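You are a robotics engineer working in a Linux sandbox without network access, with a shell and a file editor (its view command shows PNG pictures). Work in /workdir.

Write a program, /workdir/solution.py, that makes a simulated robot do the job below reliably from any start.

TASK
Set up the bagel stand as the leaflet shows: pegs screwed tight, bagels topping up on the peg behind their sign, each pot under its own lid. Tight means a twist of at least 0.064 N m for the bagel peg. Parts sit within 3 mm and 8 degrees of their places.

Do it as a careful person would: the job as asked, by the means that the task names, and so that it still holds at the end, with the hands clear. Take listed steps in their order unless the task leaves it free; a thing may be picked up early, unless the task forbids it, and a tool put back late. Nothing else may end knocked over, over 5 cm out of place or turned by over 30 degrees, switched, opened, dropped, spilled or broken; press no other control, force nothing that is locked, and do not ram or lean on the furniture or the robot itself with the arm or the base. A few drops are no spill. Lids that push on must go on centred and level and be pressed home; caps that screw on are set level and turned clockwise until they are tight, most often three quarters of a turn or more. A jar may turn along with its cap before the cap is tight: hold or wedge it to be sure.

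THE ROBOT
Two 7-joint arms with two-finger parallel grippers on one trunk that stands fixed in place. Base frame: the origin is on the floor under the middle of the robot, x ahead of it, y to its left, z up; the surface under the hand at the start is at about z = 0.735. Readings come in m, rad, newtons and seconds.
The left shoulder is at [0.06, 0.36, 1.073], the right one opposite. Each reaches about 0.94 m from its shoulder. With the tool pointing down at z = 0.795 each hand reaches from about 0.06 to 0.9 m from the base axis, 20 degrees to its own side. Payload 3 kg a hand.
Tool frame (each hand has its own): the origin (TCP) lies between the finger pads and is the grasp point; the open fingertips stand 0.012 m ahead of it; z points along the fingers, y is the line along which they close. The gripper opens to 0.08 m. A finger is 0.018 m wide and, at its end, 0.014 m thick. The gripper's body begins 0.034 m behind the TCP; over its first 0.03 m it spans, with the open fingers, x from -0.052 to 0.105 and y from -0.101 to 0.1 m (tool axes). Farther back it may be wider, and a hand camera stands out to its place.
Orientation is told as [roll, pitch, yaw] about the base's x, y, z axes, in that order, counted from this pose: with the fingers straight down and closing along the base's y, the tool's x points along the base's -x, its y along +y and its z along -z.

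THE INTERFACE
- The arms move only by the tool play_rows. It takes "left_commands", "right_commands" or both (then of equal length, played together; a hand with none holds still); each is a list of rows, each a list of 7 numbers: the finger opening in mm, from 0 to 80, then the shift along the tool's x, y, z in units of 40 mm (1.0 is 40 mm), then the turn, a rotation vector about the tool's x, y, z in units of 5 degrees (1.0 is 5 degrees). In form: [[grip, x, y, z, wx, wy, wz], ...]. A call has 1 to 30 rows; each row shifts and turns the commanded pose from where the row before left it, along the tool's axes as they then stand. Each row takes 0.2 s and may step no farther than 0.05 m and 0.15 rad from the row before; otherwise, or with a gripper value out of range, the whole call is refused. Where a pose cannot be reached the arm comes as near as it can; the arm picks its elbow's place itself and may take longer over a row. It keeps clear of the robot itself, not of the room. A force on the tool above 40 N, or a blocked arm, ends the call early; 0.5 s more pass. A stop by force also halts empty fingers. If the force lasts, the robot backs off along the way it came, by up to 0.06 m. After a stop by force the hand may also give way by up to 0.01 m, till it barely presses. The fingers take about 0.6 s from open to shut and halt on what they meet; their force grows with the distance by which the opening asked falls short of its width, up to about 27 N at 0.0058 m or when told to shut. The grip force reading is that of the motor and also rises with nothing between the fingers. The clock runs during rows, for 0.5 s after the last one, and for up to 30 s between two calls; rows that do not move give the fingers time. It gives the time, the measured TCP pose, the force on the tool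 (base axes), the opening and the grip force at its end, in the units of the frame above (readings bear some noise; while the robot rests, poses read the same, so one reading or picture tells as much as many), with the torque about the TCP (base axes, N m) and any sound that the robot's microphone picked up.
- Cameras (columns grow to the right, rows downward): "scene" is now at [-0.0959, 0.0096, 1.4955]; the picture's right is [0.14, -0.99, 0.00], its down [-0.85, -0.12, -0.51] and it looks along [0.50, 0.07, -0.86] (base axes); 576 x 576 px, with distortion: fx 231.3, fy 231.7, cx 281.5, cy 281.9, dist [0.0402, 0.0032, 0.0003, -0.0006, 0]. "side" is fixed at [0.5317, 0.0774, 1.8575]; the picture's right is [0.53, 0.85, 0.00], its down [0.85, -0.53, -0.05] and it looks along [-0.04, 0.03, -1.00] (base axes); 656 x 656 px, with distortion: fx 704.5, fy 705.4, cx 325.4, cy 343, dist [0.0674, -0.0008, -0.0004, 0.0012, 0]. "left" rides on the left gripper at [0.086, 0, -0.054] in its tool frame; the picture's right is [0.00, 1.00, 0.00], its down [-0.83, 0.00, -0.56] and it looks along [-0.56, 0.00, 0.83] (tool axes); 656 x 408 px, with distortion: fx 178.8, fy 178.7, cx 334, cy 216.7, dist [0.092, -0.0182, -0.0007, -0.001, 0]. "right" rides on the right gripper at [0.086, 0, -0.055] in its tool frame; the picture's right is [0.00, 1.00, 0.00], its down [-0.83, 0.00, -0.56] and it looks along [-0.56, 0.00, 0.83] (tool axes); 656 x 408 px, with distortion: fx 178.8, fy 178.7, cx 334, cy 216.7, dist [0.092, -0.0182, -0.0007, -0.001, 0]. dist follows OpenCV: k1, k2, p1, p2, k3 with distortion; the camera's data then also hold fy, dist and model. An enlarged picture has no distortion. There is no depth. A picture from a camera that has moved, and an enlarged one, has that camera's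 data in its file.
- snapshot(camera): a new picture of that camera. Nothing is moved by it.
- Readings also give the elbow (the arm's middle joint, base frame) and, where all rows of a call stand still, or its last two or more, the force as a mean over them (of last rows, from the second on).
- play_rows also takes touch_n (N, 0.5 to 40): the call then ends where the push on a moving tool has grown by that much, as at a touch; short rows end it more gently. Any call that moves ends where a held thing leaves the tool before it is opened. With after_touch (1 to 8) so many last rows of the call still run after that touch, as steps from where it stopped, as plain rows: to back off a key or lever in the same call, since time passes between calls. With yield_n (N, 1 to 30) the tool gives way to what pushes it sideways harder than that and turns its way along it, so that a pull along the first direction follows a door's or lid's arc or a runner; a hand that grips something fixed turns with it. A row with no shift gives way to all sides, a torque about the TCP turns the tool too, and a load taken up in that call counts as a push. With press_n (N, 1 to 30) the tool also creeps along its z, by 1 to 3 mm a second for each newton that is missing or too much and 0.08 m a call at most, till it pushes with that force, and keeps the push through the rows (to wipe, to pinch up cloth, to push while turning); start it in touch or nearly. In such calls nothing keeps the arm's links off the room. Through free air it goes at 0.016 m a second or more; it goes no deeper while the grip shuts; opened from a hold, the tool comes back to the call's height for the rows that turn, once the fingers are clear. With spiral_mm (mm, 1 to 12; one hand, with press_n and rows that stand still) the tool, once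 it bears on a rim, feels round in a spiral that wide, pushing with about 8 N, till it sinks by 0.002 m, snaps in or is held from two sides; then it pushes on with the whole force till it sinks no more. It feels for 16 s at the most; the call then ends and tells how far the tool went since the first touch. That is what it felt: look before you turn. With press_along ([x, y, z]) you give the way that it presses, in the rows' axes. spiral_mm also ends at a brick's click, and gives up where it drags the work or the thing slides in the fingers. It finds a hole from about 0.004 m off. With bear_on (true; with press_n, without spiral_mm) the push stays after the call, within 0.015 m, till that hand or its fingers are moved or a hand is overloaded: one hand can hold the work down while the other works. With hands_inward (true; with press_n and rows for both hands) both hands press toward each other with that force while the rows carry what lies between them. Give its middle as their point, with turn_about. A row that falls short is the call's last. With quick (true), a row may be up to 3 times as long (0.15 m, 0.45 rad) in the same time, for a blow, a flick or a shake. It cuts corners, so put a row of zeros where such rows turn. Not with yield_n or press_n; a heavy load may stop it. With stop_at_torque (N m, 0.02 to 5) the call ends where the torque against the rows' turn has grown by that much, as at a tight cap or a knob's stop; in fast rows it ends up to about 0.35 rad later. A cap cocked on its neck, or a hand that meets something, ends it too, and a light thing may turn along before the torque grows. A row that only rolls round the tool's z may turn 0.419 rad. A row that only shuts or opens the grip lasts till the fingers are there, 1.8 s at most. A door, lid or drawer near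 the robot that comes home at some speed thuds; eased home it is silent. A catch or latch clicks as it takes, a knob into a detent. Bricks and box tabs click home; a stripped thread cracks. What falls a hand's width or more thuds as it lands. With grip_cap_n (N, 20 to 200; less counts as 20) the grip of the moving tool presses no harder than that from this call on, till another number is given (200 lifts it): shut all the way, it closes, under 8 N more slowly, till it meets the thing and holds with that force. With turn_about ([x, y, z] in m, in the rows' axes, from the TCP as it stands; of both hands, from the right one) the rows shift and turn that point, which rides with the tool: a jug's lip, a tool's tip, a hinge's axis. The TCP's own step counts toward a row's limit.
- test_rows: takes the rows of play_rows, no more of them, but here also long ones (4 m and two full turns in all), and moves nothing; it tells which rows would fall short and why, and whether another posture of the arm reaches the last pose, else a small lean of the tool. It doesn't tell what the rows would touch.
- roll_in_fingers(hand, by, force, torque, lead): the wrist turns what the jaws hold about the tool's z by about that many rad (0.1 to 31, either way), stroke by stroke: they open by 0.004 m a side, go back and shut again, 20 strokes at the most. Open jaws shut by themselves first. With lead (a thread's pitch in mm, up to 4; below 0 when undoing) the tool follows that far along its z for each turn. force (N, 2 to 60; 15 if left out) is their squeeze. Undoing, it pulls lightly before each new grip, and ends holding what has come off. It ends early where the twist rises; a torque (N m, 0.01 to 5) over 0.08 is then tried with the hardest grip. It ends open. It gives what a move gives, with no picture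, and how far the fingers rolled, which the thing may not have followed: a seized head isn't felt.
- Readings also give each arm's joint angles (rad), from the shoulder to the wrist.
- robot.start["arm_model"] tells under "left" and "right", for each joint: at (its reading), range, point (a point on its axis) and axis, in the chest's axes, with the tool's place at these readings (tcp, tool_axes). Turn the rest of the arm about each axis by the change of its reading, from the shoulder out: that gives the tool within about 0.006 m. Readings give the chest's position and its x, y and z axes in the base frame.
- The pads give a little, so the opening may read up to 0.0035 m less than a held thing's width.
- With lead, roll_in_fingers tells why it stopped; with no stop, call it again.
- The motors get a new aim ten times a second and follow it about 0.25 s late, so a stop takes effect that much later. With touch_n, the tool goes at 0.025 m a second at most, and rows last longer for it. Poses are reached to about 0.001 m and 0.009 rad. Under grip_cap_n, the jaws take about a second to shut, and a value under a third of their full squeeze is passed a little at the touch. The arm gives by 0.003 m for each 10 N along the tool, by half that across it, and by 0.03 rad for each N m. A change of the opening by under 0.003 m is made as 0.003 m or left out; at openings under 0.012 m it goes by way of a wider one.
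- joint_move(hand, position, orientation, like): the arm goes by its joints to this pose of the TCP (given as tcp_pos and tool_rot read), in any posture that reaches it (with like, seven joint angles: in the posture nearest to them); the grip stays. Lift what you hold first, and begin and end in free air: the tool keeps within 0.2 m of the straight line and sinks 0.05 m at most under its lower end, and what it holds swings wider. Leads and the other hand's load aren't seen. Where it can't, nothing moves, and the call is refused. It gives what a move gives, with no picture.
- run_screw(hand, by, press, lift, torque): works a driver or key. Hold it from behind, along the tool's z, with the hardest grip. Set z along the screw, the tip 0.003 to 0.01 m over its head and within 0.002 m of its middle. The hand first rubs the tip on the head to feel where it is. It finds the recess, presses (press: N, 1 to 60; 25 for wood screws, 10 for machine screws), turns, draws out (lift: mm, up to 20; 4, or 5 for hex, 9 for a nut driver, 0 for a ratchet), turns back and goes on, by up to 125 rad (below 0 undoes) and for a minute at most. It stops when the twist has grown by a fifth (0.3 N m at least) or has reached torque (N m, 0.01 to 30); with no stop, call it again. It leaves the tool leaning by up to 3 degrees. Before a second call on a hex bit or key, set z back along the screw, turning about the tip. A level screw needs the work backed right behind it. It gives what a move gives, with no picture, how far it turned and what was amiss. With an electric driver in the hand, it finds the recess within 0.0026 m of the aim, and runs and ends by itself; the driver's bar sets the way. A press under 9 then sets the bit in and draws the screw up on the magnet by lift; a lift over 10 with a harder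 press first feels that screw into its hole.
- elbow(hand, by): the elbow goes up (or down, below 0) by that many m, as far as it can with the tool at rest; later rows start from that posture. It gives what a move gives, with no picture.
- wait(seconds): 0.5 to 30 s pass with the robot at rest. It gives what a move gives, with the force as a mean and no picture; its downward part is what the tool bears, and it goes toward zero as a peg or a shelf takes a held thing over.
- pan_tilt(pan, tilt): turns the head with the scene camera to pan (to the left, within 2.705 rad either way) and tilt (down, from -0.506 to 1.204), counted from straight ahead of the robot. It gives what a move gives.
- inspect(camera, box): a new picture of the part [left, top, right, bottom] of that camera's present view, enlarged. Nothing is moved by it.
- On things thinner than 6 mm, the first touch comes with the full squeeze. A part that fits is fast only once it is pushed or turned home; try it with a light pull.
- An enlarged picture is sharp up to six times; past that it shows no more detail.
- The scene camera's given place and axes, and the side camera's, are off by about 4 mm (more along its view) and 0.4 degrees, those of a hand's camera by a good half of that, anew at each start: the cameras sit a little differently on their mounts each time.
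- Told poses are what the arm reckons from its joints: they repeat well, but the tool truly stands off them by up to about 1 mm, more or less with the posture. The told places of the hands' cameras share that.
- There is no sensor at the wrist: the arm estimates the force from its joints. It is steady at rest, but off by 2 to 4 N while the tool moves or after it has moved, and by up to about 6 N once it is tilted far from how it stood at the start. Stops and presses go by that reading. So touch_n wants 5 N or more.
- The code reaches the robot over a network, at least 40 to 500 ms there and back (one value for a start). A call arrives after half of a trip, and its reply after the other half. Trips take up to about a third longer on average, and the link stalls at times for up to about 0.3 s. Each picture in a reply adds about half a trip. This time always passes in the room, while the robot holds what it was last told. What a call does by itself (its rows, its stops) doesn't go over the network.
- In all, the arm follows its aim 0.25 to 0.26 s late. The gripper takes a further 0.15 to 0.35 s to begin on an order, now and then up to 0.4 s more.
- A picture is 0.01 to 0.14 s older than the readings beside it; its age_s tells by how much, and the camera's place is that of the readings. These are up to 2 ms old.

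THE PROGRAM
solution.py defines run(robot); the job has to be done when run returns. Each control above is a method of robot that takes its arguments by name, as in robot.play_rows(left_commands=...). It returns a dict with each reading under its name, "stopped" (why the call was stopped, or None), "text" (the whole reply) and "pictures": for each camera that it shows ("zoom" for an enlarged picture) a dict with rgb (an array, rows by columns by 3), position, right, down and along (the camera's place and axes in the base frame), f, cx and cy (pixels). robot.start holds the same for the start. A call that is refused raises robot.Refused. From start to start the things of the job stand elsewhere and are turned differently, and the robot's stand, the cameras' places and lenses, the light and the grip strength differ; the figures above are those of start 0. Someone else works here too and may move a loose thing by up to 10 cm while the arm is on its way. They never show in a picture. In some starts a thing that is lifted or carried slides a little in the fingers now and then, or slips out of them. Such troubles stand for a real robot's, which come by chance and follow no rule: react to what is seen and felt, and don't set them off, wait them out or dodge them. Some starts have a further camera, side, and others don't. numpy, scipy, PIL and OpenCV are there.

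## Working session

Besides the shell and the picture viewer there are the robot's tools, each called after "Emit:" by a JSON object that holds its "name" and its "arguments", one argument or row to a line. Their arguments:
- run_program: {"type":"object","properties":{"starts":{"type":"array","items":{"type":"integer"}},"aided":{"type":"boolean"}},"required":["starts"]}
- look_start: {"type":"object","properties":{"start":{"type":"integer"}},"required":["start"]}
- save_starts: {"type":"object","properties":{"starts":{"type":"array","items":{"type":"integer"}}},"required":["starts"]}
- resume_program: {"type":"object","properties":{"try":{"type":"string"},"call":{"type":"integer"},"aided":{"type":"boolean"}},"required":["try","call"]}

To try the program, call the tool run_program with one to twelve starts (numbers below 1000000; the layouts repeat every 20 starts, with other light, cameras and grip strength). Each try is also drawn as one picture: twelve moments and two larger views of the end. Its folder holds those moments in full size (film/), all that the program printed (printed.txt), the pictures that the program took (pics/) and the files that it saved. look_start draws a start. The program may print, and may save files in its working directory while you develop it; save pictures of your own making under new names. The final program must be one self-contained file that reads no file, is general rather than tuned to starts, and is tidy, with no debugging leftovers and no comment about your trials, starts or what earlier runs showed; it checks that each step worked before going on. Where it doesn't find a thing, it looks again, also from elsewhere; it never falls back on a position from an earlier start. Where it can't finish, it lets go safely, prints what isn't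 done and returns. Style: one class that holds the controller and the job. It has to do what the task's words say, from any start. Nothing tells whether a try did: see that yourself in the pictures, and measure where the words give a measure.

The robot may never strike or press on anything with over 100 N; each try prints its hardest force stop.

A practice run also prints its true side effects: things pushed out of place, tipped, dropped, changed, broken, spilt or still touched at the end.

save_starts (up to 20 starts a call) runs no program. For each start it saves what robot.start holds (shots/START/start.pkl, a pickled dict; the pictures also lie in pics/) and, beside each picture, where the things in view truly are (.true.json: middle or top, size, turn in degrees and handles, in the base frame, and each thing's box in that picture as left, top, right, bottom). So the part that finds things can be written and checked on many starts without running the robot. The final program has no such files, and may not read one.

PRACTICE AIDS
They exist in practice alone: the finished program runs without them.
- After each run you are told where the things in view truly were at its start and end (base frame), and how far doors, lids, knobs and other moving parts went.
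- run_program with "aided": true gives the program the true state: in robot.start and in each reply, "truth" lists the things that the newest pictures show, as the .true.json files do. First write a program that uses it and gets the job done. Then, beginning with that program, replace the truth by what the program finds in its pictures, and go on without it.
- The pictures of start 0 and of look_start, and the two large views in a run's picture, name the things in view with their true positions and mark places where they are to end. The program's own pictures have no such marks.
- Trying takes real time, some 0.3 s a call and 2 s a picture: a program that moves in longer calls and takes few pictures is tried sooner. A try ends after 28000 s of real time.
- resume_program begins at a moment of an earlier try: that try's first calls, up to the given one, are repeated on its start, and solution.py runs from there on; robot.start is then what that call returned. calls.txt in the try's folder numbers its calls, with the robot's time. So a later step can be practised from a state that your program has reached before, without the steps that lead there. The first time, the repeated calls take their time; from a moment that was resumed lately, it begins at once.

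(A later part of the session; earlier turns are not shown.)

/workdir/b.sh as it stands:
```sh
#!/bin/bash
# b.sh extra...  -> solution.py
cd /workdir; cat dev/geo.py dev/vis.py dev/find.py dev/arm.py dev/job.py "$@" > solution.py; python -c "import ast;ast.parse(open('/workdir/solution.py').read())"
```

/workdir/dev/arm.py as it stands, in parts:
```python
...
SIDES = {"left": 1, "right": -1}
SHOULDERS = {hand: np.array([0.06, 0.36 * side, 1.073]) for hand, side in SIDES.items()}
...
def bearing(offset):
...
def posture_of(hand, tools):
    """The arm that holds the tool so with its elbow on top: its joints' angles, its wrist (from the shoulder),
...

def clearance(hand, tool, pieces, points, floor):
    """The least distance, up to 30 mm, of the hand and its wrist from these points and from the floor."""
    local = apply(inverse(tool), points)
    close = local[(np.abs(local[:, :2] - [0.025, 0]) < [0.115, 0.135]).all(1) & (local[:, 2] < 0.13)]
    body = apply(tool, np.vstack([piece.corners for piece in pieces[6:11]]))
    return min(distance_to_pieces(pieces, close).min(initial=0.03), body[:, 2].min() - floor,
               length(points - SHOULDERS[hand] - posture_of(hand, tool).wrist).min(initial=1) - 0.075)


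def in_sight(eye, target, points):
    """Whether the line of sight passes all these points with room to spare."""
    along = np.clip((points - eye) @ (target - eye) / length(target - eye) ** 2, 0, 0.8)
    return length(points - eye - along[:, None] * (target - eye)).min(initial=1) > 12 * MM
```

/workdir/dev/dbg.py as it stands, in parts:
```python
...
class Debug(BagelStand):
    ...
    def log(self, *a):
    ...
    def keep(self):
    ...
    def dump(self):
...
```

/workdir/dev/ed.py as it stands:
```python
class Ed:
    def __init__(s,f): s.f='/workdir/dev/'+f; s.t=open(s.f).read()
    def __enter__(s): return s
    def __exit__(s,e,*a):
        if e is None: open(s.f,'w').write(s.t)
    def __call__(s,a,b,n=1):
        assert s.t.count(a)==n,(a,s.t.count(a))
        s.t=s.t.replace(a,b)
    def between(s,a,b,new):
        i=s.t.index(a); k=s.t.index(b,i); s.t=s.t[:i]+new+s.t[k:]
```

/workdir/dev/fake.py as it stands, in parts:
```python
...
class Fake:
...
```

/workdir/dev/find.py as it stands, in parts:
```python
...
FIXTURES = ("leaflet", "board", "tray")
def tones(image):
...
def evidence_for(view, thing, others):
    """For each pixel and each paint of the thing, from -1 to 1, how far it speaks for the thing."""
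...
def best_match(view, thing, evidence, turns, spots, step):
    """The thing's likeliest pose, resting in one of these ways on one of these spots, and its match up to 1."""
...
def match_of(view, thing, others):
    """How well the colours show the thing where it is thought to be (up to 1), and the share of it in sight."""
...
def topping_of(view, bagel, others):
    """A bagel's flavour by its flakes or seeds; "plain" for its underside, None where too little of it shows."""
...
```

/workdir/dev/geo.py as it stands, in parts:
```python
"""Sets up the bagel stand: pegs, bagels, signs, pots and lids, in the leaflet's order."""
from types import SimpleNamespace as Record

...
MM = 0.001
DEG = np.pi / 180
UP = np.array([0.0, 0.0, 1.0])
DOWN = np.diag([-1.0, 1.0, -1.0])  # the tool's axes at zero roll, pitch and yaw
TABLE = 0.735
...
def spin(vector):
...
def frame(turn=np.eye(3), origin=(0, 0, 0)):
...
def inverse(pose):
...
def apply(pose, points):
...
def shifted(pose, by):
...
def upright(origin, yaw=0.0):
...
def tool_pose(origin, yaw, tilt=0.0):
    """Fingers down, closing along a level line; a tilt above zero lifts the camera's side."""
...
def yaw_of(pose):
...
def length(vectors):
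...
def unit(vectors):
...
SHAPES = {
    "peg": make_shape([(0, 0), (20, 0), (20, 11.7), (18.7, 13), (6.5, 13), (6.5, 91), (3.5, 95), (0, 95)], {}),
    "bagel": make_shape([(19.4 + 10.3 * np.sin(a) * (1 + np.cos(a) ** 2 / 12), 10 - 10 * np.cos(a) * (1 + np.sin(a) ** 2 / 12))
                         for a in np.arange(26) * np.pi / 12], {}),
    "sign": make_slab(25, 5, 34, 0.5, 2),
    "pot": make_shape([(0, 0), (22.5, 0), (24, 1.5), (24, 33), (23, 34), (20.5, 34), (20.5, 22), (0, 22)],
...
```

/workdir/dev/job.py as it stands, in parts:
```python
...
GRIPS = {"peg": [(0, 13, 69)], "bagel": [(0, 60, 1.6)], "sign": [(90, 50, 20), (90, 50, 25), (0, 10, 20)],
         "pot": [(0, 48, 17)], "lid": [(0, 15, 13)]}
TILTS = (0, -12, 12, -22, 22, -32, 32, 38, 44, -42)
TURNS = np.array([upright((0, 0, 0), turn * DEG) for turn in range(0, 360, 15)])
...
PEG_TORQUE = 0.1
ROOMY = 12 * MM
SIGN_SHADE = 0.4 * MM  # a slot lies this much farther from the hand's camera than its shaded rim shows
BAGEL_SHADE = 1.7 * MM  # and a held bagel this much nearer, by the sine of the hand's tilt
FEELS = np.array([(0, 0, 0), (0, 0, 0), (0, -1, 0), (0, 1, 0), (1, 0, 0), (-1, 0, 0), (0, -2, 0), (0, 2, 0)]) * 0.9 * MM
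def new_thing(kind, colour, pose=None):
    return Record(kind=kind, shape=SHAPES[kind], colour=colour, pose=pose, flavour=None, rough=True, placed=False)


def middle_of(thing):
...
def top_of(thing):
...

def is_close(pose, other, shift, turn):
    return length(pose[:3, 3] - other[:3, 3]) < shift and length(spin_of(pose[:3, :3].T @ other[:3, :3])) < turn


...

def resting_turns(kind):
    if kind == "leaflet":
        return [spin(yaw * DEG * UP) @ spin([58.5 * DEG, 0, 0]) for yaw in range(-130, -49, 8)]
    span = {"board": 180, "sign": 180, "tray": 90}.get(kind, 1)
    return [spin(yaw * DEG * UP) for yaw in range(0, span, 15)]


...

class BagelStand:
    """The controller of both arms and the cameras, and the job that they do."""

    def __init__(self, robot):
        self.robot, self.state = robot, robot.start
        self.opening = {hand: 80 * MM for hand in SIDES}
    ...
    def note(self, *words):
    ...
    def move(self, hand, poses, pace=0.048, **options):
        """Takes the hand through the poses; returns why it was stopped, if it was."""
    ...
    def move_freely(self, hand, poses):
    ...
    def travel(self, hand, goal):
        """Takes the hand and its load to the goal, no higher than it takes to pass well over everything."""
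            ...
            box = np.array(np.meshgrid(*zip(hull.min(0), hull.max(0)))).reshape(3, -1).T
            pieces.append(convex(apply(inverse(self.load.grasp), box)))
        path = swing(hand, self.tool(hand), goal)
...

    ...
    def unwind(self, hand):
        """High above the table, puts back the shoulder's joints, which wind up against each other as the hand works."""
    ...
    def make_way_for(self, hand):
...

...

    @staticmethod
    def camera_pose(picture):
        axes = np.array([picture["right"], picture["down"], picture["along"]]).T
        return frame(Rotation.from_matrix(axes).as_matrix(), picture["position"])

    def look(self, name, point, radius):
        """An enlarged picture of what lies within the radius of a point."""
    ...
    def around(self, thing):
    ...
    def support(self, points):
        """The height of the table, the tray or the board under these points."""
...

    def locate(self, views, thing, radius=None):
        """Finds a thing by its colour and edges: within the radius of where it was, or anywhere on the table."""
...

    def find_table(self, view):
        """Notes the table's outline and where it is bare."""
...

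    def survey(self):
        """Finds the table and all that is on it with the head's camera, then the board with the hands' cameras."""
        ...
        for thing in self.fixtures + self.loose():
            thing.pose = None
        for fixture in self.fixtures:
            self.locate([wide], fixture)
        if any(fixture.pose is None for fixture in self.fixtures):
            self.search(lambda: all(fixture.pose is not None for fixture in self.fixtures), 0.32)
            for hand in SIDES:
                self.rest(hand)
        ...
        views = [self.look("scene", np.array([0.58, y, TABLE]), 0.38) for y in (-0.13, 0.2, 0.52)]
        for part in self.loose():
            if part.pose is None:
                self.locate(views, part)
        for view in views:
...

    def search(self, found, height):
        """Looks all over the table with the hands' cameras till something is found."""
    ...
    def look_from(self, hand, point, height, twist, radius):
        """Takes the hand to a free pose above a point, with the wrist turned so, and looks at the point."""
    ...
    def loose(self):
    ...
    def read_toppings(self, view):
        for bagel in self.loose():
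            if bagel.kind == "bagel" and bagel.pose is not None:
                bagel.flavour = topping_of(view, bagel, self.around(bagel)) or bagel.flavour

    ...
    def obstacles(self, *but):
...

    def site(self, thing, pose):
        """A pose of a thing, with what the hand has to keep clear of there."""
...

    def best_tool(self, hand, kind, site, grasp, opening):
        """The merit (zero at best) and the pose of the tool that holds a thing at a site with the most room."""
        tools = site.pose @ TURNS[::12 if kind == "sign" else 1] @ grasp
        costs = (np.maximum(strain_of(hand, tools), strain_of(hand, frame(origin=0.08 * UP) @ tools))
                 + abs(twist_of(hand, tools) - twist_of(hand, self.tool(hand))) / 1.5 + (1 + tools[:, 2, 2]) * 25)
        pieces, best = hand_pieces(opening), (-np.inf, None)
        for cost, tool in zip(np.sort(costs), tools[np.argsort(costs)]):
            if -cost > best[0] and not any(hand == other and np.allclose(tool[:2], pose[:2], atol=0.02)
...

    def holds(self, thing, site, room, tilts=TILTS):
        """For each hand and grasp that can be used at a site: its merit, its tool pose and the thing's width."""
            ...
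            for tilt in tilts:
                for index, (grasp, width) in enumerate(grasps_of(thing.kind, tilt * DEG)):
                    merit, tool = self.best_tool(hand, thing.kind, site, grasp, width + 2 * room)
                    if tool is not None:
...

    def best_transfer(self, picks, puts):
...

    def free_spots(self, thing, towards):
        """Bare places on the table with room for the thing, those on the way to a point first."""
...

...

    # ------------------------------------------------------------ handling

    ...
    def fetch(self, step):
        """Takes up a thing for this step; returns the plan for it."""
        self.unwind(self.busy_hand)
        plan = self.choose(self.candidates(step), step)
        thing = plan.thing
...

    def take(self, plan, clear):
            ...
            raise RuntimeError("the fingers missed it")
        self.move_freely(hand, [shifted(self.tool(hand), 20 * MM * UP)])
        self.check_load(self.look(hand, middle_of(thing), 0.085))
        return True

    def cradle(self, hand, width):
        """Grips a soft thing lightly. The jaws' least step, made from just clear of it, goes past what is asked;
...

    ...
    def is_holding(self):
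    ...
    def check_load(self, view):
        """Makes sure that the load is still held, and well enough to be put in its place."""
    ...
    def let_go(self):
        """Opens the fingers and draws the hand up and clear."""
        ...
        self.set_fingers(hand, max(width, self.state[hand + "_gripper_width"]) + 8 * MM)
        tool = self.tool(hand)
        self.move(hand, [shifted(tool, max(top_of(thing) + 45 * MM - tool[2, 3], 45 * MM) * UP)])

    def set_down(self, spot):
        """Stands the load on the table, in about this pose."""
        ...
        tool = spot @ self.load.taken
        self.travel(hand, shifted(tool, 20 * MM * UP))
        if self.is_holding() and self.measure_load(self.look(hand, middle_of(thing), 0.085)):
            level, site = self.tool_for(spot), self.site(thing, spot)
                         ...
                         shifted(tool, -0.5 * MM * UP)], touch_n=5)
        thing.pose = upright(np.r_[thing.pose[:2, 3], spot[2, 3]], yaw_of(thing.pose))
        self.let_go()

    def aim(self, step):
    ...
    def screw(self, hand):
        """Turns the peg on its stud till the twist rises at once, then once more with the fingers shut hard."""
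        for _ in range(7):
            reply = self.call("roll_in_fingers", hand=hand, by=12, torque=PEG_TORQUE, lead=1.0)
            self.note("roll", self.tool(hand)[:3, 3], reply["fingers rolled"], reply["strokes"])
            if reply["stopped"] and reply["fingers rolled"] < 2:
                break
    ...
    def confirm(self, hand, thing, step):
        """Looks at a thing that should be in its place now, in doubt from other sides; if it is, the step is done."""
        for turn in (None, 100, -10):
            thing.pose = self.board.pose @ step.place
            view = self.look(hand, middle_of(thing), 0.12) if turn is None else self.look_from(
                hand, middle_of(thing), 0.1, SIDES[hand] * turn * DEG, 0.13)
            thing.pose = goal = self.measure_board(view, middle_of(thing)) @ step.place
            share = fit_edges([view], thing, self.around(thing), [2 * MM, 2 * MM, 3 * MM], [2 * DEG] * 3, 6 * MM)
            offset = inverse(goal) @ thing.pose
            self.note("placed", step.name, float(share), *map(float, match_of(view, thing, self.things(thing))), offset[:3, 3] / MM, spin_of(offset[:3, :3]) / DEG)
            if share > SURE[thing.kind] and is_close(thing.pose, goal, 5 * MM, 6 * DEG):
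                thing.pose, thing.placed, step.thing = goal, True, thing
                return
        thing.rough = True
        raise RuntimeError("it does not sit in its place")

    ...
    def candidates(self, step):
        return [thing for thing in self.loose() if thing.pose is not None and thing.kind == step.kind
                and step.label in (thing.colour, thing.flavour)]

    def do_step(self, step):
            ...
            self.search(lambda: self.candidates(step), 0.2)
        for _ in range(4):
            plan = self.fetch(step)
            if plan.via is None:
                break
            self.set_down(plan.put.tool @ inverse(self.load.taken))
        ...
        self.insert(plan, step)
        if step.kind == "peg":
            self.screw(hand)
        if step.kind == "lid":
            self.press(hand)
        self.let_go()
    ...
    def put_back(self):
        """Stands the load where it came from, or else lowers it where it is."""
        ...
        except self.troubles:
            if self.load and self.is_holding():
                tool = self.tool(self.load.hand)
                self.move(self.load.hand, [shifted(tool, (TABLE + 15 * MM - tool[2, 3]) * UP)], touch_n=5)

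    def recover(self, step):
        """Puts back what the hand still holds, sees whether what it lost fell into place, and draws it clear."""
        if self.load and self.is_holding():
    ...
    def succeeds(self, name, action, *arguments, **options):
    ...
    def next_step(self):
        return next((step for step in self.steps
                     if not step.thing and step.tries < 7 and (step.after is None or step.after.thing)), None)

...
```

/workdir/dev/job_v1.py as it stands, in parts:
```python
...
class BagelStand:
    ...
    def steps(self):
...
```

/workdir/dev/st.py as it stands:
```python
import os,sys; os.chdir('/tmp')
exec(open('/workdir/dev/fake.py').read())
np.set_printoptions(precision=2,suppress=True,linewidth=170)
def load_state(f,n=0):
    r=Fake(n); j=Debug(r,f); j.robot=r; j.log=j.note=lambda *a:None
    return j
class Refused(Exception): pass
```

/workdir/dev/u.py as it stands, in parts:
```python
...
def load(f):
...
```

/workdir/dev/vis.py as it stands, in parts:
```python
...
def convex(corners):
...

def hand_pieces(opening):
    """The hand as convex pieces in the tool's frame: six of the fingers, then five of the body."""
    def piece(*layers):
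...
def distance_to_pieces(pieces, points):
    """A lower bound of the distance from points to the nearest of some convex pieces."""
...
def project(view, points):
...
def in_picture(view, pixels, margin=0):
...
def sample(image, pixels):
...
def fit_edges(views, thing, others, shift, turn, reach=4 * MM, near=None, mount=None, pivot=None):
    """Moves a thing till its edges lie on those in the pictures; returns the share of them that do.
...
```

View /workdir/v/a.png

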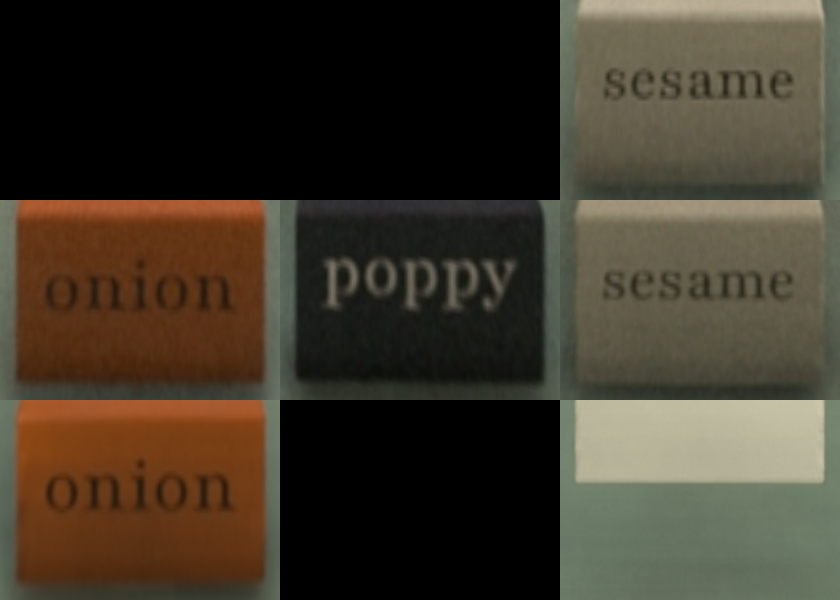

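```bash
cd /workdir/dev && cp job.py job_v5.py
python - <<'E'
from ed import Ed
with Ed('arm.py') as rep:
    rep('''    body = apply(tool, np.vstack([piece.corners for piece in pieces[6:11]]))
    return min(distance_to_pieces(pieces, close).min(initial=0.03), body[:, 2].min() - floor,
               length(points - SHOULDERS[hand] - posture_of(hand, tool).wrist).min(initial=1) - 0.075)''',
'''    body = apply(tool, np.vstack([piece.corners for piece in pieces[6:11]]))
    wrist = SHOULDERS[hand] + posture_of(hand, tool).wrist
    return min(distance_to_pieces(pieces, close).min(initial=0.03), body[:, 2].min() - floor,
               length(points - wrist).min(initial=wrist[2] - floor) - 0.075)''')
with Ed('find.py') as rep:
    rep.t+='''

def lettering_of(view, sign):
    """How far the lettering on a sign's near face speaks for its being the right way up; the word sits high."""
    face = np.sign(apply(inverse(sign.pose), view.pose[:3, 3])[1])
    x, z = np.meshgrid(np.arange(-21, 21.1, 0.7), np.arange(5, 29.1, 0.5))
    light = sample(view.tones[..., 2], project(view, apply(sign.pose, np.dstack([x, np.full_like(x, 5 * face), z]) * MM)))
    return np.minimum(np.abs(np.diff(light)), 0.2).mean(1) @ (z[:, 0] - 17)
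'''
with Ed('job.py') as rep:
    rep('''TILTS = (0,''','''# The angles by which each kind of thing may lie tipped after a fall.
TIPS = {"peg": (0, 99.6), "bagel": (0,), "sign": (0, 90), "pot": (0, 90, 180), "lid": (0, 138)}
# How it is stood up again: the height and width at which it is held (mm), the most that it is turned at
# one go (degrees), and from how high it then tips over by itself (mm).
RIGHTING = {"peg": (60, 13, 100, 0), "bagel": (10, 60, 108, 13), "sign": (24, 50, 90, 0),
            "pot": (24, 48, 90, 0), "lid": (7.5, 50, 90, 5)}
TILTS = (0,''')
    rep('''    return Record(kind=kind, shape=SHAPES[kind], colour=colour, pose=pose, flavour=None, rough=True, placed=False)
''','''    """Its state is "standing", "dropped" (not yet known how it lies) or "askew" (known to lie amiss)."""
    return Record(kind=kind, shape=SHAPES[kind], colour=colour, pose=pose, flavour=None, rough=True, placed=False,
                  state="standing")
''')
    rep('''def is_close(''','''def foot_of(thing):
    return apply(thing.pose, thing.shape.hull)[:, 2].min()


def lie_of(thing):
    """The level axis that a thing has tipped about, and by how much."""
    hinge = unit(np.cross(UP, thing.pose[:3, 2]) + [1e-6, 0, 0])
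    if thing.kind == "sign":
        hinge = unit(thing.pose[:3, 0] * [1, 1, 0]) * np.sign(thing.pose[:3, 0] @ hinge)
    return hinge, np.arccos(np.clip(thing.pose[2, 2], -1, 1))


def laid(shape, turn, spot):
    """The pose of a shape that is turned so, with its middle over a spot and its lowest point at that height."""
    return frame(turn, spot - np.r_[turn[:2, 2] * shape.height / 2, (shape.hull @ turn[2]).min()])


def is_close(''')
    rep.between('def resting_turns','class BagelStand','''def resting_turns(kind, tip=0):
    if kind == "leaflet":
        return [spin(yaw * DEG * UP) @ spin([58.5 * DEG, 0, 0]) for yaw in range(-130, -49, 8)]
    span = {"board": 180, "sign": 180, "tray": 90}.get(kind, 360 if tip % 180 else 1)
    return [spin(yaw * DEG * UP) @ spin([tip * DEG, 0, 0]) for yaw in range(0, span, 15)]


def grasps_of(thing, tilt):
    """The tool's poses in a thing's own frame, with the thing's width between the fingers."""
    rise, back = 9 * np.cos(tilt) + 7 * abs(np.sin(tilt)), frame(origin=-3 * MM * UP)
    if thing.state != "askew":
        return [(tool_pose((tips + rise) * MM * UP, turn * DEG, tilt) @ back, width * MM)
                for turn, width, tips in GRIPS[thing.kind]]
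    height, width = RIGHTING[thing.kind][:2]
    point = apply(thing.pose, height * MM * UP)
    point[2] = max(point[2], foot_of(thing) + (1.6 + rise) * MM)
    return [(inverse(thing.pose) @ tool_pose(point, bearing(lie_of(thing)[0]) + turn * DEG, tilt) @ back, width * MM)
            for turn in (90, -90)]


''')
    rep.between('    def locate(','    def find_table','''    def match_colours(self, views, thing, tip, radius, step):
        """The view and the pose, tipped so far, in which a thing's colours match best, and that match."""
        spots = self.spots(step) if radius is None else self.spots(step, middle_of(thing), radius)
        if thing.kind not in FIXTURES:
            spots[:, 2] = self.support(spots)
        found = []
        for view in views:
            seen = spots[in_picture(view, project(view, spots))]
            if len(seen):
                evidence = evidence_for(view, thing, self.things(thing))
                found.append((view, *best_match(view, thing, evidence, resting_turns(thing.kind, tip), seen, step)))
        return max(found, key=lambda entry: entry[2], default=(None, None, 0))

    def fitted(self, views, thing, pose, shift, turn, reach):
        """The share of a thing's edges that the pictures show near this pose, and the pose that fits them."""
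        trial = new_thing(thing.kind, thing.colour, pose)
        others = [other for other in self.around(trial) if other is not thing]
        return fit_edges(views, trial, others, shift, turn, reach), trial.pose

    def locate(self, views, thing, radius=None):
        """Finds a thing by its colour and edges: within the radius of where it was, or anywhere on the table."""
        if thing.state != "standing":
            return self.locate_fallen(views, thing, radius)
        step = 20 * MM if thing.kind in FIXTURES else 6 * MM
        view, pose, match = self.match_colours(views, thing, 0, radius, step)
        if match < 0.1:
            return False
        share, pose = max((self.fitted([view], thing, pose @ turn, [step, step, 0.3 * MM], [0, 0, 5 * DEG], step)
                           for turn in TURNS[::12 if thing.kind == "board" else 24]), key=lambda trial: trial[0])
        self.note("locate", thing.kind, thing.colour, float(match), float(share), pose[:3, 3])
        if share < (0.8 if match < (0.2 if thing.kind in FIXTURES else 0.3) else 0.45 if match < 0.6 else 0.25):
            return False
        thing.pose, thing.rough = pose, not view.fingers
        return True

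    def locate_fallen(self, views, thing, radius):
        """Fits a thing in all the ways that it may have fallen, or, where that is known, as it lay before."""
        if thing.state == "askew":
            fits = [self.fitted(views, thing, thing.pose, [3 * MM, 3 * MM, 0.5 * MM], [DEG, DEG, 3 * DEG], 5 * MM)]
        else:
            poses = [self.match_colours(views, thing, tip, radius, 6 * MM)[1] for tip in TIPS[thing.kind]]
            fits = [self.fitted(views, thing, pose, [8 * MM] * 3, [15 * DEG] * 3, 12 * MM) for pose in poses if pose is not None]
            fits = [self.fitted(views, thing, pose, [4 * MM] * 3, [8 * DEG] * 3, 4 * MM) for _, pose in fits]
        best = (0.8, None)
        for share, pose in fits:
            matches = np.array([match_of(view, new_thing(thing.kind, thing.colour, pose), self.things(thing)) for view in views])
            match = matches[:, 0] @ matches[:, 1] / (matches[:, 1].sum() + 0.1)
            self.note("fallen", thing.kind, thing.state, len(views), float(share), float(match), pose[:3, 3], float(np.arccos(np.clip(pose[2, 2], -1, 1)) / DEG))
            best = max(best, (share + match, pose), key=lambda entry: entry[0])
        if best[1] is not None:
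            thing.pose = best[1]
        return best[1] is not None

    def examine(self, thing):
        """Looks from three sides at a thing that was dropped, and finds where and how it lies."""
        hand = min(SIDES, key=lambda hand: length(middle_of(thing) - SHOULDERS[hand]) - 0.1 * (hand == self.busy_hand))
        self.make_way_for(hand)
        views = []
        for turn in (45, -10, 100):
            views.append(self.look_from(hand, middle_of(thing), 0.14, SIDES[hand] * turn * DEG, 0.14 if views else 0.24))
            found = self.locate(views, thing, 0.15)
        if not found:
            thing.pose = None
            raise RuntimeError("it is not where it was")
        toppings = [topping_of(view, thing, self.around(thing)) for view in views if thing.kind == "bagel"]
        lettering = sum(lettering_of(view, thing) for view in views if thing.kind == "sign")
        thing.flavour = max(filter(None, toppings), key=toppings.count, default=thing.flavour)
        if thing.flavour == "plain" or lettering < 0:
            thing.pose = thing.pose @ frame(DOWN, thing.shape.height * UP)
        floor = self.support(middle_of(thing)[None])[0]
        thing.state = "askew" if lie_of(thing)[1] > 6 * DEG or abs(foot_of(thing) - floor) > 3 * MM else "standing"
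        self.note("examined", thing.kind, thing.state, toppings, float(lettering), middle_of(thing), float(lie_of(thing)[1] / DEG), float((foot_of(thing) - floor) / MM))
        if thing.state == "standing":
            thing.pose = upright(np.r_[thing.pose[:2, 3], floor], yaw_of(thing.pose))

''')
    rep('''            thing.pose = None
        for fixture in self.fixtures:
''','''            thing.pose, thing.state = None, "standing" if thing.state == "standing" else "dropped"
        for fixture in self.fixtures:
''')
    rep('''        for part in self.loose():
            if part.pose is None:
''','''        for part in self.loose():
            if part.pose is None and part.state == "standing":
''')
    rep('''            if bagel.kind == "bagel" and bagel.pose is not None:
''','''            if bagel.kind == "bagel" and bagel.pose is not None and bagel.state == "standing":
''')
    rep.between('    def site(','    def best_tool','''    def site(self, thing, pose, any_turn=False):
        """A pose of a thing: all the poses that are as good, and what the hand has to keep clear of there."""
        middle = apply(pose, thing.shape.height / 2 * UP)
        every = 1 if any_turn else 24 if abs(pose[2, 2]) < 0.99 else 12 if thing.kind == "sign" else 1
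        floor = self.support(middle[None])[0]
        under = [other for other in self.parts if other.placed and length(other.pose[:2, 3] - middle[:2]) < 10 * MM]
        points = self.obstacles(thing, *under)
        return Record(pose=pose, poses=upright(middle) @ TURNS[::every] @ shifted(pose, -middle), floor=floor,
                      points=points[(length(points[:, :2] - middle[:2]) < 0.33) & (points[:, 2] > floor + MM)])

''')
    rep("def best_tool(self, hand, kind, site, grasp, opening):","def best_tool(self, hand, site, grasp, opening):")
    rep('tools = site.pose @ TURNS[::12 if kind == "sign" else 1] @ grasp','tools = site.poses @ grasp')
    rep("grasps_of(thing.kind, tilt * DEG)","grasps_of(thing, tilt * DEG)")
    rep("self.best_tool(hand, thing.kind, site,","self.best_tool(hand, site,")
    rep.between('    def free_spots(','    # ------------------------------------------------------------ handling','''    def free_spots(self, thing, towards, shoulders):
        """Bare places on the table in reach of these shoulders, those with room on the way to a point first."""
        spots = self.spots(25 * MM)
        spots = spots[(distance_to_pieces([self.table], spots) < -50 * MM)
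                      & np.all([length((spots - shoulder)[:, :2]) < 0.77 for shoulder in shoulders], axis=0)]
        points = np.vstack([self.obstacles(thing), apply(self.tray.pose, self.tray.shape.cloud)])
        room = cKDTree(points[:, :2]).query(spots[:, :2])[0]
        spots, room = spots[room > 45 * MM], room[room > 45 * MM]
        detour = length(spots - middle_of(thing)) + length(spots - towards) / 2
        return spots[np.argsort(detour - 6 * np.minimum(room, 0.08))]

    def ways_up(self, thing):
        """The holds with which a thing that lies askew can be stood up, or tipped over, on a bare place."""
        (hinge, tip), (most, drop) = lie_of(thing), RIGHTING[thing.kind][2:]
        turn = spin(-min(tip, most * DEG) * hinge) @ thing.pose[:3, :3]
        puts = {}
        for shoulder in SHOULDERS.values():
            for spot in self.free_spots(thing, shoulder, [shoulder])[:42:7]:
                pose = laid(thing.shape, turn, spot + drop * MM * (tip > most * DEG) * UP)
                for key, put in self.holds(thing, self.site(thing, pose, True), 8 * MM).items():
                    puts[key] = max(put, puts.get(key, put), key=lambda hold: hold.merit)
        return puts

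    def plan(self, thing, step):
        """How to bring a thing to its place, or to stand it up: at once, or by way of a spot from where that can be done."""
        picks = self.holds(thing, self.site(thing, thing.pose), 8 * MM)
        goal, fall = self.board.pose @ step.place, 0
        if thing.state == "askew":
            puts, turns = self.ways_up(thing), TURNS[::2, :3, :3] @ thing.pose[:3, :3]
        else:
            puts, turns = self.holds(thing, self.site(thing, goal), 4 * MM, step.tilts), resting_turns(thing.kind)[::2]
            if not puts and step.fall:
                puts, fall = self.holds(thing, self.site(thing, shifted(goal, step.fall * UP)), 4 * MM), step.fall
        best, enough = self.best_transfer(picks, puts), max((put.merit for put in puts.values()), default=-np.inf) - 10
        best.via = None
        for spot in self.free_spots(thing, goal[:3, 3], SHOULDERS.values())[:24:3] if best.merit < enough and picks else ():
            for turn in turns:
                site = self.site(thing, laid(thing.shape, turn, spot))
                halts = self.holds(thing, site, 8 * MM)
                plan = self.best_transfer(picks, halts)
                plan.merit += self.best_transfer(halts, puts).merit - 3
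                if plan.merit > best.merit:
                    best, plan.via = plan, site.pose
            if best.merit > enough:
                break
        best.thing, best.fall = thing, fall
        return best

''')
    rep('''        self.unwind(self.busy_hand)
''','''        for thing in self.candidates(step):
            if thing.state == "dropped":
                self.examine(thing)
        self.unwind(self.busy_hand)
''')
    rep('''                thing.pose = None
                raise RuntimeError("it is not where it was")
            self.read_toppings(view)
            if step.label not in (thing.colour, thing.flavour):
                raise RuntimeError("that one has another topping")
''','''                thing.state = "dropped"
                raise RuntimeError("it is not where it was")
            self.read_toppings(view)
            if thing.state == "standing" and step.label not in (thing.colour, thing.flavour):
                thing.state = "dropped" if thing.flavour == "plain" else "standing"
                raise RuntimeError("that one has another topping")
''')
    rep('''        self.move_freely(hand, [shifted(self.tool(hand), 20 * MM * UP)])
        self.check_load(self.look(hand, middle_of(thing), 0.085))
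''','''        self.move_freely(hand, [shifted(self.tool(hand), self.lift_for(thing) * UP)])
        if thing.state == "standing":
            self.check_load(self.look(hand, middle_of(thing), 0.085))
''')
    rep('''    def cradle(''','''    @staticmethod
    def lift_for(thing):
        """Things are carried low, so that they stay upright if they slip; one to be turned needs room for that."""
        return 20 * MM if thing.state == "standing" else 40 * MM

    def cradle(''')
    rep('''        tool = self.tool(hand)
        self.move(hand, [shifted(tool, max(top_of(thing) + 45 * MM - tool[2, 3], 45 * MM) * UP)])
''','''        if self.tool(hand)[2, 2] > -np.cos(50 * DEG):
            self.move(hand, [shifted(self.tool(hand), 10 * MM * UP - 35 * MM * self.tool(hand)[:3, 2])], touch_n=8)
        tool = self.tool(hand)
        self.move(hand, [shifted(tool, max(top_of(thing) + 45 * MM - tool[2, 3], 45 * MM) * UP)])
''')
    rep('''        self.travel(hand, shifted(tool, 20 * MM * UP))
        if self.is_holding() and self.measure_load''','''        self.travel(hand, shifted(tool, self.lift_for(thing) * UP))
        if thing.state == "standing" and self.is_holding() and self.measure_load''')
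    rep('''        thing.pose = upright(np.r_[thing.pose[:2, 3], spot[2, 3]], yaw_of(thing.pose))
        self.let_go()
''','''        if thing.state == "standing":
            thing.pose = upright(np.r_[thing.pose[:2, 3], spot[2, 3]], yaw_of(thing.pose))
        else:
            thing.state = "dropped"
        self.let_go()
''')
    rep('''        for turn in (None, 100, -10):
            thing.pose = self.board.pose @ step.place
''','''        thing.placed, thing.state, step.thing = True, "standing", thing
        for turn in (None, 100, -10):
            thing.pose = self.board.pose @ step.place
''')
    rep('''                thing.pose, thing.placed, step.thing = goal, True, thing
                return
        thing.rough = True
''','''                thing.pose = goal
                return
        if thing.kind != "peg":
            thing.placed, thing.state, step.thing = False, "dropped", None
''')
    rep('''        return [thing for thing in self.loose() if thing.pose is not None and thing.kind == step.kind
                and step.label in (thing.colour, thing.flavour)]
''','''        """The things that may do for a step. One that has fallen comes first, as it may lie in the way."""
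        things = [thing for thing in self.loose() if thing.kind == step.kind
                  and (step.label in (thing.colour, thing.flavour) or thing.flavour == "plain")]
        fallen = [thing for thing in things if thing.state != "standing" and step.tries < 5]
        return [thing for thing in fallen or things if thing.pose is not None]
''')
    rep('''        for _ in range(4):
            plan = self.fetch(step)
            if plan.via is None:
''','''        for _ in range(7):
            plan = self.fetch(step)
            if plan.via is None and plan.thing.state == "standing":
''')
    rep('''        if step.kind == "peg":
            self.screw(hand)
''','''        if step.kind == "peg":
            plan.thing.placed, step.tries = True, MOST_TRIES  # once it is on its thread it must not be pulled
            self.screw(hand)
''')
    rep("step.tries < 7 and","step.tries < MOST_TRIES and")
    rep("ROOMY = 12 * MM\n","ROOMY = 12 * MM\nMOST_TRIES = 8\n")
    rep('''        if self.load and self.is_holding():
            self.put_back()
        if self.load:
            hand, thing, spot = self.load.hand, self.load.thing, self.load.thing.pose[:3, 3]
            thing.pose = upright(np.r_[spot[:2], self.support(spot[None])], yaw_of(thing.pose))
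''','''        if self.load and not self.load.thing.placed and self.is_holding():
            self.put_back()
        if self.load:
            hand, thing, spot = self.load.hand, self.load.thing, middle_of(self.load.thing)
            thing.pose, thing.state = upright(np.r_[spot[:2], self.support(spot[None])], yaw_of(thing.pose)), "dropped"
''')
E
cat > x11.py <<'E'
# righting test: each thing is first turned over on purpose (as if it lay upside down), then stood up again
def stand_up(j, step, thing, rounds=6):
    j.candidates = lambda s: [thing] if thing.pose is not None else []
    for _ in range(rounds):
        try:
            if thing.pose is None: j.search(lambda: thing.pose is not None, 0.2)
            if thing.state == "dropped": j.examine(thing)
            if thing.state == "standing": return True
            plan = j.fetch(step); j.set_down(plan.put.tool @ inverse(j.load.taken))
        except j.troubles as t:
            j.log("REPORT", str(t)[:150]); j.succeeds("recover", j.recover, step)
    return False
def run(robot):
    j = Debug(robot); j.reports = -99
    try:
        j.survey(); j.keep(); out = []
        for k in (12, 0, 9, 15, 17):
            step = j.steps[k]; thing = BagelStand.candidates(j, step)[0]
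            j.log("STEP", k, step.name); j.keep()
            j.candidates = lambda s: [thing]
            hand = "left" if thing.pose[1, 3] > 0.1 else "right"; j.make_way_for(hand)
            j.locate([j.look_from(hand, middle_of(thing), 0.14, 0, 0.14)], thing, 0.02)
            thing.state = "askew"; keep = lie_of
            globals()["lie_of"] = lambda t: (keep(t)[0], np.pi)
            try:
                for _ in range(3):
                    plan = j.fetch(step); j.set_down(plan.put.tool @ inverse(j.load.taken))
                    if plan.via is None: break
                    thing.state = "askew"
            except j.troubles as t:
                j.log("REPORT", "setup", str(t)[:150]); j.succeeds("recover", j.recover, step); thing.state = "dropped"
            globals()["lie_of"] = keep
            j.log("TURNED"); out.append(stand_up(j, step, thing)); del j.candidates
        print(out)
    except Exception:
        j.log("CRASH", _tb.format_exc()); print("CRASH")
    j.dump()
E
cd .. && ./b.sh dev/dbg.py dev/x11.py && cat > /tmp/t4.py <<'E'
import os,sys; os.chdir('/tmp')
exec(open('/workdir/dev/fake.py').read())
Debug.calibrate=lambda s,h:None
for n in (100,103,107):
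    j=Debug(Fake(n)); j.survey()
    for k,tip in ((12,90),(0,99.6),(9,180),(15,90),(15,180),(17,138)):
        st=j.steps[k]; th=j.candidates(st)[0]; old=th.pose; line=f'{n} {st.kind} {tip}: '; t=time.time()
        for yaw in (0,120,240):
            th.pose=laid(th.shape,spin(yaw*DEG*UP)@spin([tip*DEG,0,0]),old[:3,3]); th.state='askew'
            p=j.plan(th,st)
            line+='FAIL ' if p.merit==-np.inf else f"{p.pick.hand[0]}{-p.merit:.0f} {np.arcsin(p.pick.tool[2,0])/DEG:.0f}->{np.arctan2(p.put.tool[2,0],-p.put.tool[2,2])/DEG:.0f}{' via' if p.via is not None else ''} | "
        th.pose=old; th.state='standing'; print(line,round((time.time()-t)/3),'s',flush=True)
E
timeout 560 python /tmp/t4.py
```

```text
100 sign 90: FAIL FAIL FAIL  10 s
100 peg 99.6: r26 -22->78 | l31 12->12 via | r30 12->12 via |  26 s
100 bagel 180: FAIL FAIL FAIL  87 s
100 pot 90: r28 -32->58 | l29 0->0 via | l30 0->0 via |  24 s
```

```bash
cd /workdir && cat > /tmp/t5.py <<'E'
import os,sys; os.chdir('/tmp')
exec(open('/workdir/dev/fake.py').read())
for kind,tip in (('sign',90),('bagel',180),('lid',138),('pot',90),('pot',180),('peg',99.6)):
    th=new_thing(kind,'x'); th.pose=laid(th.shape,spin([tip*DEG,0,0]),np.array([.5,0,TABLE])); th.state='askew'
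    (hinge,tp),(most,drop)=lie_of(th),RIGHTING[kind][2:]
    P=laid(th.shape,spin(-min(tp,most*DEG)*hinge)@th.pose[:3,:3],np.array([.5,0,TABLE+drop*MM*(tp>most*DEG)]))
    out=[]
    for tilt in (-22,-32,-35,-38,-42,44):
        for i,(g,w) in enumerate(grasps_of(th,tilt*DEG)):
            low=[(apply(Q@g,np.vstack([p.corners for p in hand_pieces(w)[6:11]]))[:,2].min()-TABLE)/MM for Q in (th.pose,P)]
            if low[1]>-12: out.append('%d/%d: %.0f %.0f'%(tilt,i,*low))
    print(kind,tip,out)
E
python /tmp/t5.py
```

```text
sign 90 ['-22/0: 27 -8', '-32/0: 8 4', '-35/0: 2 8', '-38/0: -3 11', '-42/0: -11 16', '44/1: 10 -8']
bagel 180 ['-22/0: 27 -9', '-32/0: 8 1', '-35/0: 2 4', '-38/0: -3 7', '-42/0: -11 12']
lid 138 ['-22/0: 33 -7', '-32/0: 13 5', '-35/0: 7 8', '-38/0: 1 12', '-42/0: -6 17', '44/1: 15 -7']
pot 90 ['-22/0: 39 -8', '-32/0: 19 4', '-35/0: 13 8', '-38/0: 8 11', '-42/0: -0 16', '44/1: 21 -8']
pot 180 ['-22/0: 27 -8', '-32/0: 8 4', '-35/0: 2 8', '-38/0: -3 11', '-42/0: -11 16', '44/1: 10 -8']
peg 99.6 ['-22/0: 27 18', '-32/0: 8 29', '-35/0: 2 32', '-38/0: -3 36', '-42/0: -11 40', '44/1: 10 11']
```

```bash
cd /workdir/dev && python - <<'E'
from ed import Ed
with Ed('geo.py') as rep:
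    rep("from types import","from functools import lru_cache\nfrom types import")
with Ed('vis.py') as rep:
    rep("def hand_pieces(opening):","@lru_cache\ndef hand_pieces(opening):")
with Ed('arm.py') as rep:
    rep.between('def clearance','def in_sight','''def floor_room(hand, tools, floor):
    """How far the hand's body and its wrist stay above the floor in these poses."""
    body = np.vstack([piece.corners for piece in hand_pieces(0)[6:]])
    wrist = SHOULDERS[hand] + posture_of(hand, tools).wrist
    return np.minimum(tools[..., 2, 3] + (tools[..., 2, :3] @ body.T).min(-1), wrist[..., 2] - 0.075) - floor


def clearance(hand, tool, pieces, points, floor):
    """The least distance, up to 30 mm, of the hand and its wrist from these points and from the floor."""
    local = apply(inverse(tool), points)
    close = local[(np.abs(local[:, :2] - [0.025, 0]) < [0.115, 0.135]).all(1) & (local[:, 2] < 0.13)]
    return min(distance_to_pieces(pieces, close).min(initial=0.03), floor_room(hand, tool, floor),
               length(points - SHOULDERS[hand] - posture_of(hand, tool).wrist).min(initial=1) - 0.075)


''')
with Ed('job.py') as rep:
    rep("pieces.append(convex(apply(inverse(self.load.grasp), box)))","pieces = pieces + [convex(apply(inverse(self.load.grasp), box))]")
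    rep('''        pieces, best = hand_pieces(opening), (-np.inf, None)
''','''        costs[floor_room(hand, tools, site.floor) < 1.5 * MM] = np.inf
        pieces, best = hand_pieces(opening), (-np.inf, None)
''')
    rep('(10, 60, 108, 13)','(10, 60, 108, 15)')
E
cd .. && ./b.sh dev/dbg.py dev/x11.py && cat > /tmp/t4.py <<'E'
import os,sys; os.chdir('/tmp')
exec(open('/workdir/dev/fake.py').read())
Debug.calibrate=lambda s,h:None
for n in (100,103):
    j=Debug(Fake(n)); j.survey()
    for k,tip in ((12,90),(9,180),(15,180),(17,138)):
        st=j.steps[k]; th=j.candidates(st)[0]; old=th.pose; line=f'{n} {st.kind} {tip}: '; t=time.time()
        for yaw in (0,120):
            th.pose=laid(th.shape,spin(yaw*DEG*UP)@spin([tip*DEG,0,0]),old[:3,3]); th.state='askew'
            p=j.plan(th,st)
            line+='FAIL %d %d'%(len(j.holds(th,j.site(th,th.pose),8*MM)),len(j.ways_up(th))) if p.merit==-np.inf else f"{p.pick.hand[0]}{-p.merit:.0f} {np.arcsin(p.pick.tool[2,0])/DEG:.0f}->{np.arctan2(p.put.tool[2,0],-p.put.tool[2,2])/DEG:.0f}{' via' if p.via is not None else ''} | "
        th.pose=old; th.state='standing'; print(line,round((time.time()-t)/2),'s',flush=True)
E
timeout 560 python /tmp/t4.py
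```

```text
100 sign 90: FAIL 0 4FAIL 0 4 3 s
100 bagel 180: l36 -32->76 | l36 -32->76 |  63 s
100 pot 180: r27 -32->58 | r27 -32->58 |  54 s
100 lid 138: r29 -0->-0 via | l28 0->0 via |  12 s
103 sign 90: l34 0->0 via | l33 12->12 via |  11 s
103 bagel 180: l36 -32->76 | l36 -32->76 |  37 s
103 pot 180: r27 -32->58 | r27 -32->58 |  18 s
103 lid 138: l31 12->12 via | l29 0->0 via |  12 s
```

```bash
cd /workdir/dev && python - <<'E'
from ed import Ed
with Ed('job.py') as rep:
    rep.between('''    height, width = RIGHTING[thing.kind][:2]
''','class BagelStand','''    height, width = RIGHTING[thing.kind][:2]
    heading, grasps = bearing(lie_of(thing)[0]), []
    ways = [(height, width * MM, turn) for turn in (90, -90)]
    if thing.kind == "sign":
        breadth = np.ptp(apply(upright((0, 0, 0), -heading) @ thing.pose, thing.shape.hull)[:, 1])
        ways += [(17, breadth, turn) for turn in (0, 180)]
    for height, width, turn in ways:
        point = apply(thing.pose, height * MM * UP)
        point[2] = max(point[2], foot_of(thing) + (1.6 + rise) * MM)
        grasps.append((inverse(thing.pose) @ tool_pose(point, heading + turn * DEG, tilt) @ back, width))
    return grasps


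''')
    rep('''            puts, turns = self.ways_up(thing), TURNS[::2, :3, :3] @ thing.pose[:3, :3]
''','''            puts, leeway = self.ways_up(thing), 26
            turns = TURNS[::2 if abs(thing.pose[2, 2]) < 0.99 else 24, :3, :3] @ thing.pose[:3, :3]
''')
    rep('''            puts, turns = self.holds(thing, self.site(thing, goal), 4 * MM, step.tilts), resting_turns(thing.kind)[::2]
''','''            puts, leeway = self.holds(thing, self.site(thing, goal), 4 * MM, step.tilts), 10
            turns = resting_turns(thing.kind)[::2]
''')
    rep("default=-np.inf) - 10","default=-np.inf) - leeway")
E
cd .. && ./b.sh dev/dbg.py dev/x11.py && sed -i 's/(100,103)/(100,)/' /tmp/t4.py && timeout 560 python /tmp/t4.py
```

```text
100 sign 90: l46 12->12 via | FAIL 0 4 15 s
100 bagel 180: l36 -32->76 | l36 -32->76 |  1 s
100 pot 180: r27 -32->58 | r27 -32->58 |  2 s
100 lid 138: r33 -0->-0 via | l33 0->0 via |  3 s
```

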